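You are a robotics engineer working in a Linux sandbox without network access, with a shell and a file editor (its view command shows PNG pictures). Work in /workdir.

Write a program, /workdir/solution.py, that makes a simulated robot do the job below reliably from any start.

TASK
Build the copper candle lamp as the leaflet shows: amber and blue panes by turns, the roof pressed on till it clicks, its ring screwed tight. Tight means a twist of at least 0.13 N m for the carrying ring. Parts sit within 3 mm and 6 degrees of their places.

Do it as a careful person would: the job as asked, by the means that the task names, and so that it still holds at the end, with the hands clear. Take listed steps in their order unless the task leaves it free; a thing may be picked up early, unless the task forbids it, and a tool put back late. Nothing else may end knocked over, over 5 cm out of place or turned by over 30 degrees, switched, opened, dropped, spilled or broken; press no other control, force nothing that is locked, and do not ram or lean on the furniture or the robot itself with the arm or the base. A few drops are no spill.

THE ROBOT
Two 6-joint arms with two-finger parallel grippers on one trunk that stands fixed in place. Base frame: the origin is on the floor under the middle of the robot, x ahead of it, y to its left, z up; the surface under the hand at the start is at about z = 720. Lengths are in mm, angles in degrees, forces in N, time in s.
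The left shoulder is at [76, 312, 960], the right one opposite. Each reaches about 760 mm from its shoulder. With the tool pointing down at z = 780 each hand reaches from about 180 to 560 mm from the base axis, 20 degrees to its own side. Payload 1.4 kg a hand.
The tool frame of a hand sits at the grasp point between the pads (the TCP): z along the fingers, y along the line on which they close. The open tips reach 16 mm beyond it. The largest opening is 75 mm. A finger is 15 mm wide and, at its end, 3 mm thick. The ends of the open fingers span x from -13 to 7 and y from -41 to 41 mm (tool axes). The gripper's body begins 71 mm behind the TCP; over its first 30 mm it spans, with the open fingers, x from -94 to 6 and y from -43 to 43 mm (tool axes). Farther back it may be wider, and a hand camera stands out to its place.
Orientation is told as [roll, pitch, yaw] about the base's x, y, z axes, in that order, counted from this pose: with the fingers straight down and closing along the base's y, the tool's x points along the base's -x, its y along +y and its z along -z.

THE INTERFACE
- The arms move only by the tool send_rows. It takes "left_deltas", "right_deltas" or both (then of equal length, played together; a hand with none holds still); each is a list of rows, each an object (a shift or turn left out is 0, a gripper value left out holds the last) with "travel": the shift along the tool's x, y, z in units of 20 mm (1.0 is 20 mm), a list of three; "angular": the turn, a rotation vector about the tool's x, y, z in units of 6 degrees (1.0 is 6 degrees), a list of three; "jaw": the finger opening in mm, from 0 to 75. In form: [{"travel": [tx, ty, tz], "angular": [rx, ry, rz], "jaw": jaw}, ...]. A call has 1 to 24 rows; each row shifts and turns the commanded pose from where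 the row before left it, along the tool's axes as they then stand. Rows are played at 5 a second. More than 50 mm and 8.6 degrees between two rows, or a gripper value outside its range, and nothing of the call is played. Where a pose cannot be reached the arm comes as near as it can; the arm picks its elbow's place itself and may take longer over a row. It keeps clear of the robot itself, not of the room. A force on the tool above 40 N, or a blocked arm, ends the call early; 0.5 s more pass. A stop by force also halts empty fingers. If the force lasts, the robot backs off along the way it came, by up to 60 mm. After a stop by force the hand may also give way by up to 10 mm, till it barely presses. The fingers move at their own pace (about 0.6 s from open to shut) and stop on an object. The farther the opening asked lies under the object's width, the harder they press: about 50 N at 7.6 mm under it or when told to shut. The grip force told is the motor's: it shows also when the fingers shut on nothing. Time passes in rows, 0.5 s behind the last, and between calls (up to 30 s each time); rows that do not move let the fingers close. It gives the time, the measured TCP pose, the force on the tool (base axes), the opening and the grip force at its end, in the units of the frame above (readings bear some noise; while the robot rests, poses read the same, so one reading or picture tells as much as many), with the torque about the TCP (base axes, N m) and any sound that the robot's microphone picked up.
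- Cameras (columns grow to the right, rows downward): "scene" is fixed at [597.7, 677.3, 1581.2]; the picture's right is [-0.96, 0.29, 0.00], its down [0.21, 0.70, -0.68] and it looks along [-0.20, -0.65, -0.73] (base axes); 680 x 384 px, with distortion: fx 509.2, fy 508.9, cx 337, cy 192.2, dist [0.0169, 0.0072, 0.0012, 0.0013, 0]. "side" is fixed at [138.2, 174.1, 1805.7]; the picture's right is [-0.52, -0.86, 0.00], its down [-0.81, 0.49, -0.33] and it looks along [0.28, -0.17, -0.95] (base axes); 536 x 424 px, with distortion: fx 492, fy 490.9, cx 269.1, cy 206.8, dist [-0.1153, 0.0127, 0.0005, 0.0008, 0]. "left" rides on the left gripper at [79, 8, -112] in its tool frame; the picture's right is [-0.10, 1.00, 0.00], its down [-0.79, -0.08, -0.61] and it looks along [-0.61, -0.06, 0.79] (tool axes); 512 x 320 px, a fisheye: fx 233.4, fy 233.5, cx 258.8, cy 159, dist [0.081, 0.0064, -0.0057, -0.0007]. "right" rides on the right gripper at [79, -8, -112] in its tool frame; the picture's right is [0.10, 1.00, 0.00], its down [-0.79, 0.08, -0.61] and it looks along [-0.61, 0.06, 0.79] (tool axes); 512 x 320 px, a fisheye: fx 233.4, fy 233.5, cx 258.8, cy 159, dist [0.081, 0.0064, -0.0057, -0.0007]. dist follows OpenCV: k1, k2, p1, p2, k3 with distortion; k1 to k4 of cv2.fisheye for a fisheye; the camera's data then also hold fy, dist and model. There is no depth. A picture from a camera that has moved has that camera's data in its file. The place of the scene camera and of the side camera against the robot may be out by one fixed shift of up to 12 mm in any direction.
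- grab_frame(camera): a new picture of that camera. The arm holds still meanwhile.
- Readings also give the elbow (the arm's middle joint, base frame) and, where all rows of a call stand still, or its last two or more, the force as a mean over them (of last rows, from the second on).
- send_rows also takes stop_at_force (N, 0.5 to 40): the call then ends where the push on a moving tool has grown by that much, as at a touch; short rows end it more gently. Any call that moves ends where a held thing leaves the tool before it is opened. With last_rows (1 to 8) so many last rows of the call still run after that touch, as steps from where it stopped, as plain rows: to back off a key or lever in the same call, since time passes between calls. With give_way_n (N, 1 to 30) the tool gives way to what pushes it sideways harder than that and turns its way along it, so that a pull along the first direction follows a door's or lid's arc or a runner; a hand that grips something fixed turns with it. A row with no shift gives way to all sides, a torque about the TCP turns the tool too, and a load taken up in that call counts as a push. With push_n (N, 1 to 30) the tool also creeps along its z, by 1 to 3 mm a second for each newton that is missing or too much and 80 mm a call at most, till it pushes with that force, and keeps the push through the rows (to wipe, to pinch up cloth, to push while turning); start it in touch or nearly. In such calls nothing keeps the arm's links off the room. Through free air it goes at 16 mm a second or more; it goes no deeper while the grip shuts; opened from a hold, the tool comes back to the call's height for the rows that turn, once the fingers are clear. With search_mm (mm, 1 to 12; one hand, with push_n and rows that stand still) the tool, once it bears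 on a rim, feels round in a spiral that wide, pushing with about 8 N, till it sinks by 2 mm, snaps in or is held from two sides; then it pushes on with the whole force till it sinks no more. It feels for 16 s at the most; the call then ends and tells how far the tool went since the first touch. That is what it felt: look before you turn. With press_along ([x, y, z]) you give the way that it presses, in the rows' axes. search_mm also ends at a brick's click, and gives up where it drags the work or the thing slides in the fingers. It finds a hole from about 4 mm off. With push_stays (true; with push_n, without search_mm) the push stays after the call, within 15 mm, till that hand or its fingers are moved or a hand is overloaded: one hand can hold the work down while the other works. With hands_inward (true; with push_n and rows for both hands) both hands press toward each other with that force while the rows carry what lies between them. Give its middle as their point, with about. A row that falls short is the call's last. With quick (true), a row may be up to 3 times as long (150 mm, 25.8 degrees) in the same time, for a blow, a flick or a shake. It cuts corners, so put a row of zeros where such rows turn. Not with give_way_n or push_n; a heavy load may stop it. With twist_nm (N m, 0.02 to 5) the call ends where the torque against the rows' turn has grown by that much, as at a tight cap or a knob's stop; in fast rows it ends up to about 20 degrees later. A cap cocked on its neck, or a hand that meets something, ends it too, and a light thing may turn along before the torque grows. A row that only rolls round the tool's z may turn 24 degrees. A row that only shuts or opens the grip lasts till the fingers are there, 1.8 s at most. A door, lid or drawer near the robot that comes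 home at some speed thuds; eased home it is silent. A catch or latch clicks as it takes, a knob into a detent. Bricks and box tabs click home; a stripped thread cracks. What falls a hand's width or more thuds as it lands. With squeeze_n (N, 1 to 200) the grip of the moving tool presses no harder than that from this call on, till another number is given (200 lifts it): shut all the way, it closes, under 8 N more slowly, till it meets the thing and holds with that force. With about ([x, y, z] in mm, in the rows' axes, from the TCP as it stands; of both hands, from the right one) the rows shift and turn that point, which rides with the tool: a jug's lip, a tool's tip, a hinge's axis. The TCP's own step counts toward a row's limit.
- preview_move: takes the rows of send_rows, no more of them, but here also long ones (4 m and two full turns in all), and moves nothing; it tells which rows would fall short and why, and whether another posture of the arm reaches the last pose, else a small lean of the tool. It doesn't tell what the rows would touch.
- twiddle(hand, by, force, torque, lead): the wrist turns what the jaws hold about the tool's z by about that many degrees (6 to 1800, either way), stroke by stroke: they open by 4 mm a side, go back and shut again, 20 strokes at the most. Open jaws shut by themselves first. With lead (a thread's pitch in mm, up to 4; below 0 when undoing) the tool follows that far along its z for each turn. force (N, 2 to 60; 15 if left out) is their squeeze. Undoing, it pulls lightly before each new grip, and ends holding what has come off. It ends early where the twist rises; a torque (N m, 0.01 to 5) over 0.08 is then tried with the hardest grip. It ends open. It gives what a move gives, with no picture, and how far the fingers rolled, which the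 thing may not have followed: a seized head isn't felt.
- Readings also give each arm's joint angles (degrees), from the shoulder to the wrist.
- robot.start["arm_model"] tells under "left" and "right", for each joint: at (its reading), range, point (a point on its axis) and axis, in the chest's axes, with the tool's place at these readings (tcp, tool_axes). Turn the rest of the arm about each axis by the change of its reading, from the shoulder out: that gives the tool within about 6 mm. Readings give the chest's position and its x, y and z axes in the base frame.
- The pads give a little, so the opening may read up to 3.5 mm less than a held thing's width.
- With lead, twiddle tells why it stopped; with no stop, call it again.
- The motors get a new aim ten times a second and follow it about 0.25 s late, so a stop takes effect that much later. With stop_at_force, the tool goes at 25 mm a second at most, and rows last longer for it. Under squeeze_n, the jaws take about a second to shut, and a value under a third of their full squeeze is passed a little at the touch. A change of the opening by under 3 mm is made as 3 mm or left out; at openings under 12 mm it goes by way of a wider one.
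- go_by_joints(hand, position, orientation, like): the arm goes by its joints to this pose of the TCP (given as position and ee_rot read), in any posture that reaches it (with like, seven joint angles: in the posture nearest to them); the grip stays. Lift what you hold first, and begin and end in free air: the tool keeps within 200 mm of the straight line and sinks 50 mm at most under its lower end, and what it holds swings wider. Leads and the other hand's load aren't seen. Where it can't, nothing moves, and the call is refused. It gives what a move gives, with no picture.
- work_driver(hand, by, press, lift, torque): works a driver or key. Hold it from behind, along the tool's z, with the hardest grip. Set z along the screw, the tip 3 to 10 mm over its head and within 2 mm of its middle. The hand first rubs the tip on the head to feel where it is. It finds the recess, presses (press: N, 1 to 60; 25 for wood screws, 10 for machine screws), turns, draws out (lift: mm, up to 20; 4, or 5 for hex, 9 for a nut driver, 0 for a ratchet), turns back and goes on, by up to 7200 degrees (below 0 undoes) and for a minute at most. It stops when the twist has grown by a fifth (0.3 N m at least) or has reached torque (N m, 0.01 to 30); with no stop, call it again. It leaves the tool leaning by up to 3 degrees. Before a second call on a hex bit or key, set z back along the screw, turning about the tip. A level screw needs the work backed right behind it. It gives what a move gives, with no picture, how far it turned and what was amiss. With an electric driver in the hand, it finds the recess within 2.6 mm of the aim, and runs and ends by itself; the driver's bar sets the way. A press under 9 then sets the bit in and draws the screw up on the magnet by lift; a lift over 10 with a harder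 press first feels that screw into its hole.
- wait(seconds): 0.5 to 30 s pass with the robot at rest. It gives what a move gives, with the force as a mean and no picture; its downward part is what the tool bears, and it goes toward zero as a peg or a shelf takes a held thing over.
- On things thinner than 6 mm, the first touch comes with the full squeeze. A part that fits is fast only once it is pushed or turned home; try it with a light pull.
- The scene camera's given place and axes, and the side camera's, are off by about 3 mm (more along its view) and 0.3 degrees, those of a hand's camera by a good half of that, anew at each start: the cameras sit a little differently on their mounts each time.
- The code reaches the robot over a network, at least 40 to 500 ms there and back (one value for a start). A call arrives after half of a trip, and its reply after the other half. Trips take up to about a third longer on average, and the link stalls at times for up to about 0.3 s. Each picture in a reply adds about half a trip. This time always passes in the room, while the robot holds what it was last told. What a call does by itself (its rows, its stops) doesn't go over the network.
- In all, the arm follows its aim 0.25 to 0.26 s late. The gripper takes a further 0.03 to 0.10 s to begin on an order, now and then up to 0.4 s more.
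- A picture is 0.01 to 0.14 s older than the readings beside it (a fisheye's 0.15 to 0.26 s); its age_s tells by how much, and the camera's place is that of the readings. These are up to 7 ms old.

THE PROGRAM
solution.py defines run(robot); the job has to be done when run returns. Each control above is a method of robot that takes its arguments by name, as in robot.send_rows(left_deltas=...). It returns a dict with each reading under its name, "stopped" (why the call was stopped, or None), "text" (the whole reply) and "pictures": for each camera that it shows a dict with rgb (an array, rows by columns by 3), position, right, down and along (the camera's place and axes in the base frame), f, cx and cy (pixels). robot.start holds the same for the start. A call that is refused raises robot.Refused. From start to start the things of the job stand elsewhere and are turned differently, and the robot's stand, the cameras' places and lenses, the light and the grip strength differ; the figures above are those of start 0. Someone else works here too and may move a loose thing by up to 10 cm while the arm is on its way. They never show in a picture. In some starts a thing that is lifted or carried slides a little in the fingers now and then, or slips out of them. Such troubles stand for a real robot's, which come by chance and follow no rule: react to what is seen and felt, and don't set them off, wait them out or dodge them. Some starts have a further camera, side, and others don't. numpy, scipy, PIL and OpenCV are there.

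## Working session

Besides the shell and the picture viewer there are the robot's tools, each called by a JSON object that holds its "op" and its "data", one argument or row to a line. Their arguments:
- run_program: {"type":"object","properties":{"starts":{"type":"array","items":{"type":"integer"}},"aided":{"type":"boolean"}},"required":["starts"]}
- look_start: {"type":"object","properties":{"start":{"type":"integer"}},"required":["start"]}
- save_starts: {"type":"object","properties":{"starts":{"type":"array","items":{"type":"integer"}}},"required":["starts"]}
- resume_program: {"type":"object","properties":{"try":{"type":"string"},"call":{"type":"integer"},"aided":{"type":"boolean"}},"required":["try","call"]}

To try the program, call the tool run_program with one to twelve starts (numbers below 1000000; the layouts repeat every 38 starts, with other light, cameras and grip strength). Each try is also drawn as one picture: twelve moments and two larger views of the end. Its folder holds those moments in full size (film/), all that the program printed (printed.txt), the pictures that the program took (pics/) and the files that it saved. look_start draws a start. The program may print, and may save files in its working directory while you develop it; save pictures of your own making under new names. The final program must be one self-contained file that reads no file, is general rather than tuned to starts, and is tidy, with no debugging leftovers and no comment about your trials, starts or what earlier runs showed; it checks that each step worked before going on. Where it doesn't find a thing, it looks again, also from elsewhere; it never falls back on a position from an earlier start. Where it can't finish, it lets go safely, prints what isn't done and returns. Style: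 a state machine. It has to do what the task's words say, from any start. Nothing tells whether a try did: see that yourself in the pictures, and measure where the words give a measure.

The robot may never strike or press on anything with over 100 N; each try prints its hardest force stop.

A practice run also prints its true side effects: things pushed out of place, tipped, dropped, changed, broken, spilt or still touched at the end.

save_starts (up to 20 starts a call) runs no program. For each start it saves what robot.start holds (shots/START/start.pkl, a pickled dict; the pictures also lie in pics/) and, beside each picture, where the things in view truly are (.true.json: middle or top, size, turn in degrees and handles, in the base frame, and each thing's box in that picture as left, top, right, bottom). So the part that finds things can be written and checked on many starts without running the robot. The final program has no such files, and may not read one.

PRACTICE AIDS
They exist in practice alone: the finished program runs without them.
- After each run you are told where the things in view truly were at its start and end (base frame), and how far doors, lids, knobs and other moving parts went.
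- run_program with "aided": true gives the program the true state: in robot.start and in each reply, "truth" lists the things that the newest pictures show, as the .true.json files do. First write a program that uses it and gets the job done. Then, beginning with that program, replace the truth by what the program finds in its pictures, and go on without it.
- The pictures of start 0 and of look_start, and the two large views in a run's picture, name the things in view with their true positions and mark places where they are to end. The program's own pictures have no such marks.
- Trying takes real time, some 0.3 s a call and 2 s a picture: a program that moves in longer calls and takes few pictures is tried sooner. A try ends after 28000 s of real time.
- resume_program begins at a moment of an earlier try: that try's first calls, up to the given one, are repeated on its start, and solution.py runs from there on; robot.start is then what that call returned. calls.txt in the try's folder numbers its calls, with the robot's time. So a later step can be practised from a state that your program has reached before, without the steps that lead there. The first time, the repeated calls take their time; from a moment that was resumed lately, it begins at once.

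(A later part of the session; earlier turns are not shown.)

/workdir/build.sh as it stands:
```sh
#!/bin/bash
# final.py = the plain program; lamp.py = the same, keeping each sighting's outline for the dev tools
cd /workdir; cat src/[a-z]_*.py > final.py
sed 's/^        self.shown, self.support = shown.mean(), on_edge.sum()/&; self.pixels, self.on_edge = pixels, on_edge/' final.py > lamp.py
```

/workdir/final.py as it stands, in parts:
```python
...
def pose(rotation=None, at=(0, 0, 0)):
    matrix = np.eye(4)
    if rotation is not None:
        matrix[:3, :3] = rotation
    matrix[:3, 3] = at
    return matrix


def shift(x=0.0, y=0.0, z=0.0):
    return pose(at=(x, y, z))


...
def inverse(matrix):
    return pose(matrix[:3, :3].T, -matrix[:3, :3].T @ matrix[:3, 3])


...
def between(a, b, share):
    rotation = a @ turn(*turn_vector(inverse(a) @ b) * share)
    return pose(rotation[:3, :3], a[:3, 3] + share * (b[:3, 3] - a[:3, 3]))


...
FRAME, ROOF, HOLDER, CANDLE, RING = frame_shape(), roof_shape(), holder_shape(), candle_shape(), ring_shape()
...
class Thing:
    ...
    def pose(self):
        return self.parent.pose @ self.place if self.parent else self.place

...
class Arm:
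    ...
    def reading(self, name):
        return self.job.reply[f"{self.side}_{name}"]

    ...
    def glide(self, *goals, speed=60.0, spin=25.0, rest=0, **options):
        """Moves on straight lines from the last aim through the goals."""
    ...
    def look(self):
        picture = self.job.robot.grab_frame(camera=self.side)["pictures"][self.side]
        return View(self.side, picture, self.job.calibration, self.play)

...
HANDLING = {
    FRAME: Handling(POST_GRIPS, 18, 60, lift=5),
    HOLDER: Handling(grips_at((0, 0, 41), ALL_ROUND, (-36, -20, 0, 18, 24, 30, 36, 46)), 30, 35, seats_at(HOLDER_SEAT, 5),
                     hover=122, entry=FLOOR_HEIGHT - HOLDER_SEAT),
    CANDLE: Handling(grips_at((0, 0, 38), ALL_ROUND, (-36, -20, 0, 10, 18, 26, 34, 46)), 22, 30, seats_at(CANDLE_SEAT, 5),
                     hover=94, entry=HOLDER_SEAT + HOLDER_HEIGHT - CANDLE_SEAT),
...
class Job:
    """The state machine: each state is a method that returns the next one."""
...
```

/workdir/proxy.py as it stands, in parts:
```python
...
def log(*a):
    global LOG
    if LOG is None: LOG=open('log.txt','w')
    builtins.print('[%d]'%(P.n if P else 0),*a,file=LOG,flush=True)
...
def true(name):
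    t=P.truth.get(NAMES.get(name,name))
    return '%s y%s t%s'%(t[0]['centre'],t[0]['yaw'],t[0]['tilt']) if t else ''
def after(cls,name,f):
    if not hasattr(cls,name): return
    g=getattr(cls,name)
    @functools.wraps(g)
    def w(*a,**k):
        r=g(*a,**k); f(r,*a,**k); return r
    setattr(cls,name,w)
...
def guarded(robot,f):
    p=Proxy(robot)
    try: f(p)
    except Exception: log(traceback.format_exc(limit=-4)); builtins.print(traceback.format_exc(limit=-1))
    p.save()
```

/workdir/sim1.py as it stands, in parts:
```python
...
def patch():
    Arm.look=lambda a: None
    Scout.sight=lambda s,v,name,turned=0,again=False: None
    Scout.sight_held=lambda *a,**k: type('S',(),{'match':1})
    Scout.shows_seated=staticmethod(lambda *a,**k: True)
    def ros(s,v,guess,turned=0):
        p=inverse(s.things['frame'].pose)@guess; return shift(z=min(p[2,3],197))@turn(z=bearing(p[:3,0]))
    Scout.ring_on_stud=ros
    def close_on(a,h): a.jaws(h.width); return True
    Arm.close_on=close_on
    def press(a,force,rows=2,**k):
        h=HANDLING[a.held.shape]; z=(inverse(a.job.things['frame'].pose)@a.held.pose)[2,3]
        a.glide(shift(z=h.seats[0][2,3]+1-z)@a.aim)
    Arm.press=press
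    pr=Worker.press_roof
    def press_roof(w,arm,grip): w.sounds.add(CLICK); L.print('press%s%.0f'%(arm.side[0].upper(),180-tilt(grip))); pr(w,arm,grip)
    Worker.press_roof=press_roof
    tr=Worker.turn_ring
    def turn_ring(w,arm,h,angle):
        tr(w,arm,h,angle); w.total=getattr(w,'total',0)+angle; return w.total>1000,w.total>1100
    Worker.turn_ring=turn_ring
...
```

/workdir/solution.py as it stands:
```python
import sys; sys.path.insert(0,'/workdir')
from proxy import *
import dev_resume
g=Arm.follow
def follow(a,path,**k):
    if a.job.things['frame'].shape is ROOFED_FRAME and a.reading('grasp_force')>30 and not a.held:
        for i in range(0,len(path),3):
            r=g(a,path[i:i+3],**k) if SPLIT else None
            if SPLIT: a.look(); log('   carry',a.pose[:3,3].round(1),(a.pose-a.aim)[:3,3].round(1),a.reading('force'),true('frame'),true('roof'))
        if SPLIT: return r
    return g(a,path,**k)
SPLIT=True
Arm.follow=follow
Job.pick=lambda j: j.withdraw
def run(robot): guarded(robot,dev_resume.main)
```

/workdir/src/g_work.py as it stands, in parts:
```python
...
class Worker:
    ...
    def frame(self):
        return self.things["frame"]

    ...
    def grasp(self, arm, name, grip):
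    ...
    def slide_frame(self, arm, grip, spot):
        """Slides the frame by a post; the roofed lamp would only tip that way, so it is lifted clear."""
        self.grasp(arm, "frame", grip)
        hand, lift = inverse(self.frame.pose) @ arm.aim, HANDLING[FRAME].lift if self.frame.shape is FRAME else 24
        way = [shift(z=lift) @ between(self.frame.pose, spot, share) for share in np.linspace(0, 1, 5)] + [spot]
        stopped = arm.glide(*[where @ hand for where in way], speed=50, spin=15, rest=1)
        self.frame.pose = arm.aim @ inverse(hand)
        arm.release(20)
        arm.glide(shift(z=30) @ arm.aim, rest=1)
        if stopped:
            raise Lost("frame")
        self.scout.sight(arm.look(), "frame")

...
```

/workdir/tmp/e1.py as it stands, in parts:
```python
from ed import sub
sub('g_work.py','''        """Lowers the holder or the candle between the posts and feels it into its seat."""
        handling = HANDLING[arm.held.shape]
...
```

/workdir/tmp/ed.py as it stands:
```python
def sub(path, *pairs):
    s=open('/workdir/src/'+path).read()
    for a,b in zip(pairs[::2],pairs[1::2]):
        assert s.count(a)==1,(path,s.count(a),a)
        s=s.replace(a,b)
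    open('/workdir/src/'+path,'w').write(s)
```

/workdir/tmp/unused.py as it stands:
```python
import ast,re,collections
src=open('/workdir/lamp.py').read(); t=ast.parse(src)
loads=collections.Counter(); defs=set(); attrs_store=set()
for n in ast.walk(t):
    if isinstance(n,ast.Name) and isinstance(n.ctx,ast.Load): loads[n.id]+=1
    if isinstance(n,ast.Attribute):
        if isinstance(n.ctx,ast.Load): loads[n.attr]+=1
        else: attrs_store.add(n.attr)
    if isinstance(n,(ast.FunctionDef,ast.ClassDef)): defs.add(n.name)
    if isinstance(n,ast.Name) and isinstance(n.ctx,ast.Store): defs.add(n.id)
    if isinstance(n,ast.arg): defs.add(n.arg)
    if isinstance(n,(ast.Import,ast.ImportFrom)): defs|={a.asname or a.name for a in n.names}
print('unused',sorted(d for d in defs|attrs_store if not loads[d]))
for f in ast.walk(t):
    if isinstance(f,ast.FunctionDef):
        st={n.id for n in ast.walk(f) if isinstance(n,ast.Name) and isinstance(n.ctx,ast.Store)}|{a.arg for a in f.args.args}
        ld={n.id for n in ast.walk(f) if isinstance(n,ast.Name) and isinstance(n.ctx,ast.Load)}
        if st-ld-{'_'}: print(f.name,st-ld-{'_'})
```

```bash
cd /workdir && cp tmp/final_062.py solution.py; sed -n 1,45p runs/065_start146/log.txt | cut -c1-200; grep -E "STATE|Setback|built|Not done" runs/065_start146/log.txt | tail -22| cut -c1-170; cat tmp/s1a.txt tmp/s1b.txt | cut -c1-220
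```

```text
[442] STATE choose ['ring'] roof left 0.43 meet=False spot=None t=615
[442] STATE slide_frame ['ring'] frame left 0.49 meet=False spot=[460.0 32.0 720.0 yaw 56.2 tilt 0.0] t=615
[443]   jaws left 48 -> 46.8 N 0.0
[445]   see frame 0.85/0.70 [453.4 9.0 720.7 yaw 52.8 tilt 0.3] [457.0, 2.0, 780.0] y-68.0 t0
[447]   see frame 0.86/0.71 [453.3 8.2 720.2 yaw 52.7 tilt 0.1] [457.0, 2.0, 780.0] y-68.0 t0
[449]   see frame 0.87/0.66 [453.5 7.9 720.1 yaw 52.9 tilt 0.1] [457.0, 2.0, 780.0] y-68.0 t0
[451]   see frame 0.88/0.66 [453.9 8.2 720.9 yaw 52.8 tilt 0.0] [457.0, 2.0, 780.0] y-68.0 t0
[453]   see frame 0.89/0.66 [454.0 8.5 720.7 yaw 53.0 tilt 0.0] [457.0, 2.0, 780.0] y-68.0 t0
[454]   jaws left 0 -> 26.9 N 56.6
[456]    carry [441.6  15.9 924.7] [-10.5   6.7 -11.7] [-2.0, 1.3, -12.4] [443.0, 13.0, 791.0] y-68.0 t3 [447.0, 10.0, 887.0] y-8.0 t3
[458]    carry [446.1  33.1 922.8] [-10.5   6.4 -13.1] [2.5, -2.3, -10.8] [447.0, 31.0, 788.0] y-66.0 t4 [452.0, 27.0, 885.0] y-6.0 t4
[460]    carry [447.1  40.8 914.8] [-10.9   8.2  -4.9] [0.2, 0.3, 3.6] [449.0, 37.0, 783.0] y-65.0 t3 [453.0, 34.0, 880.0] y-5.0 t3
[462]    carry [445.7  42.  912.9] [-12.3   9.3   1.1] [-2.7, 1.0, 11.4] [449.0, 37.0, 783.0] y-65.0 t2 [452.0, 35.0, 879.0] y-5.0 t2
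[463]   jaws left 47 -> 46.8 N 0.0
[465]   see frame 0.28/0.61 [456.9 43.2 721.2 yaw 56.2 tilt 0.0] [448.0, 38.0, 780.0] y-65.0 t0
[465] Setback: the frame is not where it was
[465] STATE recover ['ring'] frame left 0.49 meet=False spot=[460.0 32.0 720.0 yaw 56.2 tilt 0.0] t=638
[467]   jaws left 59 -> 58.8 N 0.0
[469]   jaws right 49 -> 49.0 N 0.1
[476] cand frame 3 [(0.42, 0.88, 443, 44, 0), (0.09, 0.33, 449, 31, 0), (0.08, 0.34, 428, 45, 0)]
[476] STATE choose ['ring'] frame left 0.49 meet=False spot=[460.0 32.0 720.0 yaw 56.2 tilt 0.0] t=657
[476] STATE slide_frame ['ring'] frame right 0.41 meet=False spot=[460.0 8.0 720.0 yaw 53.9 tilt 0.0] t=657
[477]   jaws right 48 -> 49.0 N 0.0
[479]   see frame 0.92/0.68 [442.6 46.7 721.1 yaw 56.0 tilt 0.2] [448.0, 38.0, 780.0] y-65.0 t0
[481]   see frame 0.90/0.69 [443.4 46.3 720.8 yaw 55.8 tilt 0.1] [448.0, 38.0, 780.0] y-65.0 t0
[483]   see frame 0.89/0.69 [443.2 46.4 720.9 yaw 55.9 tilt 0.1] [448.0, 38.0, 780.0] y-65.0 t0
[485]   see frame 0.89/0.66 [443.4 46.3 720.7 yaw 55.8 tilt 0.1] [448.0, 38.0, 780.0] y-65.0 t0
[487]   see frame 0.90/0.66 [443.4 46.7 721.0 yaw 55.8 tilt 0.1] [448.0, 38.0, 780.0] y-65.0 t0
[489]   see frame 0.91/0.66 [441.5 49.0 721.1 yaw 56.1 tilt 0.2] [448.0, 38.0, 780.0] y-65.0 t0
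[491]   jaws right 0 -> 26.9 N 57.2
[493]    carry [430.2  35.3 925.4] [ -4.3 -10.2 -11.4] [-6.2, -5.9, -13.0] [434.0, 28.0, 792.0] y-65.0 t2 [437.0, 31.0, 889.0] y-5.0 t2
[495]    carry [436.5  19.7 922.4] [ -4.8 -10.8 -14. ] [7.9, 6.3, -9.4] [438.0, 12.0, 788.0] y-66.0 t3 [442.0, 15.0, 885.0] y-6.0 t3
[497]    carry [442.5   5.4 921.6] [ -5.6 -10.  -14.4] [6.3, 5.1, -9.3] [443.0, -3.0, 788.0] y-67.0 t3 [448.0, 0.0, 884.0] y-7.0 t3
[499]    carry [445.4  -5.2 916. ] [ -7.2 -10.5 -11.7] [4.8, 2.8, -2.9] [447.0, -12.0, 783.0] y-67.0 t3 [451.0, -10.0, 880.0] y-7.0 t3
[501]    carry [442.9  -7.5 911.3] [ -9.7 -12.8  -0.4] [-2.7, -1.2, 10.6] [446.0, -13.0, 782.0] y-67.0 t2 [449.0, -12.0, 878.0] y-7.0 t2
[502]   jaws right 47 -> 47.0 N 0.1
[504]   see frame 0.28/0.58 [454.0 12.2 720.7 yaw 54.2 tilt 0.1] [446.0, -14.0, 780.0] y-67.0 t0
[504] Setback: the frame is not where it was
[504] STATE recover ['ring'] frame right 0.41 meet=False spot=[460.0 8.0 720.0 yaw 53.9 tilt 0.0] t=686
[506]   jaws left 71 -> 70.8 N 0.0
[507]   jaws right 59 -> 59.0 N 0.0
[514] cand frame 3 [(0.49, 0.75, 442, -1, 0), (0.24, 0.84, 442, -6, 0), (0.06, 0.18, 429, -10, 0)]
[514] STATE choose ['ring'] frame right 0.41 meet=False spot=[460.0 8.0 720.0 yaw 53.9 tilt 0.0] t=702
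[514] STATE slide_frame ['ring'] frame left 0.37 meet=False spot=[460.0 16.0 720.0 yaw 54.6 tilt 0.0] t=702
[516]   jaws left 48 -> 48.0 N 0.0
[550] STATE choose ['ring'] frame left 0.37 meet=False spot=[460.0 16.0 720.0 yaw 54.6 tilt 0.0] t=748
[550] STATE slide_frame ['ring'] frame right 0.35 meet=False spot=[460.0 32.0 720.0 yaw 56.2 tilt 0.0] t=748
[570] Setback: the frame is not where it was
[570] STATE recover ['ring'] frame right 0.35 meet=False spot=[460.0 32.0 720.0 yaw 56.2 tilt 0.0] t=774
[581] STATE choose ['ring'] frame right 0.35 meet=False spot=[460.0 32.0 720.0 yaw 56.2 tilt 0.0] t=793
[581] STATE slide_frame ['ring'] frame left 0.35 meet=False spot=[460.0 32.0 720.0 yaw 56.2 tilt 0.0] t=793
[604] STATE choose ['ring'] frame left 0.35 meet=False spot=[460.0 32.0 720.0 yaw 56.2 tilt 0.0] t=817
[604] STATE slide_frame ['ring'] frame left 0.35 meet=False spot=[460.0 32.0 720.0 yaw 56.2 tilt 0.0] t=817
[627] STATE choose ['ring'] frame left 0.35 meet=False spot=[460.0 32.0 720.0 yaw 56.2 tilt 0.0] t=839
[627] STATE slide_frame ['ring'] frame left 0.35 meet=False spot=[460.0 32.0 720.0 yaw 56.2 tilt 0.0] t=839
[648] Setback: the frame is not where it was
[648] STATE recover ['ring'] frame left 0.35 meet=False spot=[460.0 32.0 720.0 yaw 56.2 tilt 0.0] t=860
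[659] STATE choose ['ring'] frame left 0.35 meet=False spot=[460.0 32.0 720.0 yaw 56.2 tilt 0.0] t=880
[659] STATE slide_frame ['ring'] frame right 0.34 meet=False spot=[460.0 32.0 720.0 yaw 56.2 tilt 0.0] t=880
[682] Setback: the frame is not where it was
[682] STATE recover ['ring'] frame right 0.34 meet=False spot=[460.0 32.0 720.0 yaw 56.2 tilt 0.0] t=904
[692] STATE choose ['ring'] frame right 0.34 meet=False spot=[460.0 32.0 720.0 yaw 56.2 tilt 0.0] t=918
[692] STATE slide_frame ['ring'] frame left 0.34 meet=False spot=[460.0 32.0 720.0 yaw 56.2 tilt 0.0] t=918
[712] STATE choose ['ring'] frame left 0.34 meet=False spot=[460.0 32.0 720.0 yaw 56.2 tilt 0.0] t=944
[712] STATE withdraw ['ring'] ring right 0.23 meet=True spot=None t=944
[716] STATE report ['ring'] ring right 0.23 meet=True spot=None t=953
[716] Not done: the ring is not put in; the ring is not screwed tight
Traceback (most recent call last):
  File "/workdir/sim1.py", line 71, in <module>
    for n in (map(int,sys.argv[1:]) if sys.argv[1:] else range(38)): play(n)
                                                                     ~~~~^^^
  File "/workdir/sim1.py", line 66, in play
    t=time.time(); j.run()
                   ~~~~~^^
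  File "/workdir/lamp.py", line 2103, in run
    state = state()
  File "/workdir/lamp.py", line 2163, in put_in
    fit.get(arm.held.shape, worker.fit_pane)(arm, worker.carry(arm, self.plan.seats))
    ~~~~~~~~~~~~~~~~~~~~~~~~~~~~~~~~~~~~~~~~^^^^^^^^^^^^^^^^^^^^^^^^^^^^^^^^^^^^^^^^^
  File "/workdir/lamp.py", line 1921, in fit_inside
    self.watch(arm, part=False, again=False)
    ~~~~~~~~~~^^^^^^^^^^^^^^^^^^^^^^^^^^^^^^
  File "/workdir/lamp.py", line 1877, in watch
    self.scout.sight_across(view, arm)
    ~~~~~~~~~~~~~~~~~~~~~~~^^^^^^^^^^^
  File "/workdir/lamp.py", line 1375, in sight_across
    arm.held.pose = Sighting(view, arm.held.shape, arm.held.pose, SIDEWAYS, (4, 3, 2, 2), arm.pose).pose
                    ~~~~~~~~^^^^^^^^^^^^^^^^^^^^^^^^^^^^^^^^^^^^^^^^^^^^^^^^^^^^^^^^^^^^^^^^^^^^^^^
  File "/workdir/lamp.py", line 596, in __init__
    camera, centre, change = view.camera, axes[:3, 3], np.zeros(6)
                             ^^^^^^^^^^^
AttributeError: 'NoneType' object has no attribute 'camera'
Traceback (most recent call last):
  File "/workdir/sim1.py", line 71, in <module>
    for n in (map(int,sys.argv[1:]) if sys.argv[1:] else range(38)): play(n)
                                                                     ~~~~^^^
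  File "/workdir/sim1.py", line 66, in play
    t=time.time(); j.run()
                   ~~~~~^^
  File "/workdir/lamp.py", line 2103, in run
    state = state()
  File "/workdir/lamp.py", line 2163, in put_in
    fit.get(arm.held.shape, worker.fit_pane)(arm, worker.carry(arm, self.plan.seats))
    ~~~~~~~~~~~~~~~~~~~~~~~~~~~~~~~~~~~~~~~~^^^^^^^^^^^^^^^^^^^^^^^^^^^^^^^^^^^^^^^^^
  File "/workdir/lamp.py", line 1921, in fit_inside
    self.watch(arm, part=False, again=False)
    ~~~~~~~~~~^^^^^^^^^^^^^^^^^^^^^^^^^^^^^^
  File "/workdir/lamp.py", line 1877, in watch
    self.scout.sight_across(view, arm)
    ~~~~~~~~~~~~~~~~~~~~~~~^^^^^^^^^^^
  File "/workdir/lamp.py", line 1375, in sight_across
    arm.held.pose = Sighting(view, arm.held.shape, arm.held.pose, SIDEWAYS, (4, 3, 2, 2), arm.pose).pose
                    ~~~~~~~~^^^^^^^^^^^^^^^^^^^^^^^^^^^^^^^^^^^^^^^^^^^^^^^^^^^^^^^^^^^^^^^^^^^^^^^
  File "/workdir/lamp.py", line 596, in __init__
    camera, centre, change = view.camera, axes[:3, 3], np.zeros(6)
                             ^^^^^^^^^^^
AttributeError: 'NoneType' object has no attribute 'camera'
```

```bash
cd /workdir/tmp && python - <<'E'
from ed import sub
sub('g_work.py','''        """Slides the frame by a post; the roofed lamp would only tip that way, so it is lifted clear."""
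        self.grasp(arm, "frame", grip)
        hand, lift = inverse(self.frame.pose) @ arm.aim, HANDLING[FRAME].lift if self.frame.shape is FRAME else 24
        way = [shift(z=lift) @ between(self.frame.pose, spot, share) for share in np.linspace(0, 1, 5)] + [spot]
        stopped = arm.glide(*[where @ hand for where in way], speed=50, spin=15, rest=1)
''','''        """Slides the frame by a post, or lifts the roofed lamp by its knob; the arm trails under the load and is aimed beyond."""
        self.grasp(arm, "frame", grip)
        hand, held = (inverse(self.frame.pose) @ tool for tool in (arm.aim, arm.pose))
        lift = HANDLING[FRAME].lift if self.frame.shape is FRAME else 24
        way = [shift(z=lift) @ between(self.frame.pose, spot, share) @ hand for share in np.linspace(0, 1, 5)]
        stopped = arm.glide(*way, speed=50, spin=15, rest=1)
        short = np.clip((spot @ held - arm.pose)[:2, 3], -15, 15)
        way = [shift(*short, z) @ spot @ hand for z in (lift, lift / 2)] + [spot @ hand]
        stopped = stopped or arm.glide(*way, speed=25, rest=1)
''')
E
cd /workdir && ./build.sh; awk 'length>132' final.py; sed -i 's/^    Arm.look=lambda a: None$/&\n    Scout.sight_across=staticmethod(lambda *a: None); Scout.sight_cup=lambda *a: None; Scout.look_over=lambda *a: None/' sim1.py; cat > dev_slide.py <<'E'
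import sys; sys.path.insert(0,'/workdir')
from proxy import *
import dev_resume
def glided(r,a,*b,**k):
    if a.reading('grasp_force')>30 and not a.held:
        a.look(); log('   carry',a.pose[:3,3].round(1),(a.pose-a.aim)[:3,3].round(1),a.reading('force'),true('frame'),true('roof'))
after(Arm,'glide',glided)
Job.pick=lambda j: j.withdraw
def run(robot): guarded(robot,dev_resume.main)
E
cp dev_slide.py solution.py
```

```text
(no output)
```

{"op": "resume_program", "data": {
  "try": "063_start146",
  "call": 442,
  "aided": true
}}

```text
start 146: the program ran to its end; ended at 666 s after 38 calls; force stops 0; side effects: none; picture: runs/066_start146/film.png
truly, at the start (base frame, mm): copper frame middle [452.0, -39.0, 780.0], turned -89.0 degrees; candle holder middle [349.0, -200.0, 743.0], turned -2.0 degrees; short candle middle [385.0, 88.0, 750.0], turned -62.0 degrees; amber pane middle [432.0, 265.0, 777.0], turned -95.0 degrees; blue pane middle [424.0, 179.0, 777.0], turned -95.0 degrees; amber pane middle [474.0, 174.0, 777.0], turned -95.0 degrees; blue pane middle [482.0, 260.0, 777.0], turned -95.0 degrees; amber pane middle [532.0, 255.0, 777.0], turned -95.0 degrees; blue pane middle [524.0, 170.0, 777.0], turned -95.0 degrees; copper roof middle [504.0, -225.0, 765.0], turned -82.0 degrees; carrying ring middle [309.0, -22.0, 728.0], turned 87.0 degrees; pane rack middle [478.0, 217.0, 732.0], turned -95.0 degrees; button peg middle [390.0, 490.0, 748.0], turned 180.0 degrees; cedar rail middle [495.0, 490.0, 801.0], turned -90.0 degrees; button peg middle [440.0, 490.0, 748.0], turned 180.0 degrees; rail rack middle [475.0, 490.0, 733.0], turned -90.0 degrees
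truly, at the end (base frame, mm): copper frame middle [463.0, 42.0, 780.0], turned -65.0 degrees; amber pane middle [459.0, -12.0, 789.0], turned 175.0 degrees; amber pane middle [419.0, 73.0, 789.0], turned -125.0 degrees; blue pane middle [414.0, 19.0, 789.0], turned -64.0 degrees; amber pane middle [512.0, 65.0, 789.0], turned -65.0 degrees; blue pane middle [467.0, 96.0, 789.0], turned 175.0 degrees; copper roof middle [463.0, 42.0, 877.0], turned -5.0 degrees; carrying ring middle [309.0, -22.0, 728.0], turned 87.0 degrees; button peg middle [390.0, 490.0, 748.0], turned 180.0 degrees; cedar rail middle [495.0, 490.0, 801.0], turned -90.0 degrees; button peg middle [440.0, 490.0, 748.0], turned 180.0 degrees; cedar rail middle [555.0, 490.0, 801.0], turned -90.0 degrees; rail rack middle [475.0, 490.0, 733.0], turned -90.0 degrees; pane rack middle [478.0, 217.0, 732.0], turned -95.0 degrees
```

```bash
cd /workdir && cat runs/066_start146/log.txt | cut -c1-220 | head -80; ./build.sh; awk 'length>132' final.py; python tmp/unused.py; wc final.py; cp final.py solution.py; cp final.py tmp/final_067.py
```

```text
[442] STATE choose ['ring'] roof left 0.43 meet=False spot=None t=615
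[442] STATE slide_frame ['ring'] frame left 0.49 meet=False spot=[460.0 32.0 720.0 yaw 56.2 tilt 0.0] t=615
[443]   jaws left 48 -> 46.8 N 0.0
[445]   see frame 0.83/0.70 [453.5 8.9 721.1 yaw 52.8 tilt 0.3] [457.0, 2.0, 780.0] y-68.0 t0
[447]   see frame 0.85/0.70 [452.9 8.2 720.2 yaw 52.7 tilt 0.3] [457.0, 2.0, 780.0] y-68.0 t0
[449]   see frame 0.87/0.66 [453.4 7.8 720.1 yaw 52.9 tilt 0.0] [457.0, 2.0, 780.0] y-68.0 t0
[451]   see frame 0.88/0.66 [453.4 7.7 720.4 yaw 52.9 tilt 0.1] [457.0, 2.0, 780.0] y-68.0 t0
[452]   jaws left 0 -> 26.9 N 57.4
[454]    carry [447.4  41.4 920.6] [ -9.7   7.8 -13.4] [3.9, -3.1, -10.2] [450.0, 37.0, 786.0] y-66.0 t3 [454.0, 34.0, 883.0] y-6.0 t3
[456]    carry [448.   41.1 910.7] [-9.1  7.5  0.7] [-0.4, -0.9, 8.5] [455.0, 32.0, 780.0] y-66.0 t0 [455.0, 32.0, 877.0] y-6.0 t0
[457]   jaws left 47 -> 47.0 N 0.0
[459]   see frame 0.89/0.62 [451.4 38.1 720.9 yaw 55.5 tilt 0.3] [455.0, 32.0, 780.0] y-66.0 t0
[459] STATE choose ['ring'] frame left 0.49 meet=False spot=[460.0 32.0 720.0 yaw 56.2 tilt 0.0] t=636
[459] STATE slide_frame ['ring'] frame left 0.57 meet=False spot=[468.0 40.0 720.0 yaw 57.5 tilt 0.0] t=636
[460]   jaws left 48 -> 47.0 N 0.0
[462]   see frame 0.86/0.68 [451.8 38.6 720.9 yaw 55.5 tilt 0.2] [455.0, 32.0, 780.0] y-66.0 t0
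[464]   see frame 0.90/0.71 [451.3 38.1 720.1 yaw 55.3 tilt 0.3] [455.0, 32.0, 780.0] y-66.0 t0
[466]   see frame 0.95/0.65 [451.4 37.6 720.1 yaw 55.3 tilt 0.2] [455.0, 32.0, 780.0] y-66.0 t0
[468]   see frame 0.95/0.65 [451.4 37.7 720.2 yaw 55.4 tilt 0.2] [455.0, 32.0, 780.0] y-66.0 t0
[469]   jaws left 0 -> 26.9 N 57.5
[471]    carry [454.1  47.4 924.6] [-10.2   5.4  -8.4] [-4.6, 2.7, -12.7] [458.0, 43.0, 791.0] y-64.0 t2 [461.0, 40.0, 888.0] y-4.0 t2
[473]    carry [453.7  48.6 910.8] [-10.6   6.6   1.8] [1.3, 1.3, 8.1] [463.0, 42.0, 780.0] y-65.0 t0 [463.0, 42.0, 877.0] y-5.0 t0
[474]   jaws left 47 -> 47.0 N 0.0
[476]   see frame 0.88/0.61 [458.5 48.6 721.0 yaw 56.6 tilt 0.3] [463.0, 42.0, 780.0] y-65.0 t0
[476] STATE choose ['ring'] frame left 0.57 meet=False spot=[468.0 40.0 720.0 yaw 57.5 tilt 0.0] t=657
[476] STATE withdraw ['ring'] ring right 0.57 meet=True spot=None t=657
[477]   jaws left 59 -> 59.0 N 0.1
[480]   jaws right 49 -> 49.0 N 0.1
[480] STATE report ['ring'] ring right 0.57 meet=True spot=None t=666
[480] Not done: the ring is not put in; the ring is not screwed tight
unused ['_']
  2236  13003 111037 final.py
```

```bash
cd /workdir && diff tmp/final_062.py final.py
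```

```text
1410a1411
> SHORTEST_SLIDE = 15
1693a1695
>         keep_off = 150 if frame.shape is FRAME else 200
1695c1697
<             cost += np.maximum(150 - np.linalg.norm(spots - others[name].centre, axis=1), 0)
---
>             cost += np.maximum(keep_off - np.linalg.norm(spots - others[name].centre, axis=1), 0)
1697,1698c1699,1701
<         return [shift(*spot) @ turn(z=yaw + wrap(bearing(spot - SHOULDER["left"]) + 30 - yaw, 60))
<                 for spot in spots[free][np.argsort(cost[free])][:40:4]]
---
>         places = [shift(*spot) @ turn(z=yaw + wrap(bearing(spot - SHOULDER["left"]) + 30 - yaw, 60))
>                   for spot in spots[free][np.argsort(cost[free])][:60]]
>         return [where for where in places if sum(gap(where, frame.pose)) > SHORTEST_SLIDE][:40:4]
1701,1702c1704,1709
<         """A way of sliding the frame to a handier place, rated by the plan for the next part from there."""
<         frame, picks = self.things["frame"], self.picks("frame") if self.can_slide(left) else []
---
>         """A way of sliding the frame to a handier place, rated by the plan for the next part from there.
> 
>         The roofed lamp is moved, by its knob, only if it stands in the way of taking the ring.
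>         """
>         frame, taking = self.things["frame"], best_of(self.picks(left[0])).rating
>         picks = self.picks("frame") if self.can_slide(left) or (left == ["ring"] and taking < HANDY / 2) else []
1704,1705c1711,1712
<         free_space = {arm: arm.gauge(HANDLING[FRAME].gape, ignore=inside, alone=True) for arm in self.arms}
<         here, best, blocked = frame.pose, Plan(), not self.picks(left[0])
---
>         free_space = {arm: arm.gauge(HANDLING[frame.shape].gape, ignore=inside, alone=True) for arm in self.arms}
>         here, best = frame.pose, Plan()
1712c1719
<                 rating = self.part(left).rating or 0.04 * bool(blocked and self.picks(left[0]))
---
>                 rating = self.part(left).rating or 0.04 * bool(not taking and self.picks(left[0]))
1834a1842
>         """Slides the frame by a post, or lifts the roofed lamp by its knob; the arm trails under the load and is aimed beyond."""
1836,1838c1844,1850
<         handling, hand = HANDLING[FRAME], inverse(self.frame.pose) @ arm.aim
<         way = [shift(z=handling.lift) @ between(self.frame.pose, spot, share) for share in np.linspace(0, 1, 5)] + [spot]
<         stopped = arm.glide(*[where @ hand for where in way], speed=50, spin=15, rest=1)
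---
>         hand, held = (inverse(self.frame.pose) @ tool for tool in (arm.aim, arm.pose))
>         lift = HANDLING[FRAME].lift if self.frame.shape is FRAME else 24
>         way = [shift(z=lift) @ between(self.frame.pose, spot, share) @ hand for share in np.linspace(0, 1, 5)]
>         stopped = arm.glide(*way, speed=50, spin=15, rest=1)
>         short = np.clip((spot @ held - arm.pose)[:2, 3], -15, 15)
>         way = [shift(*short, z) @ spot @ hand for z in (lift, lift / 2)] + [spot @ hand]
>         stopped = stopped or arm.glide(*way, speed=25, rest=1)
```

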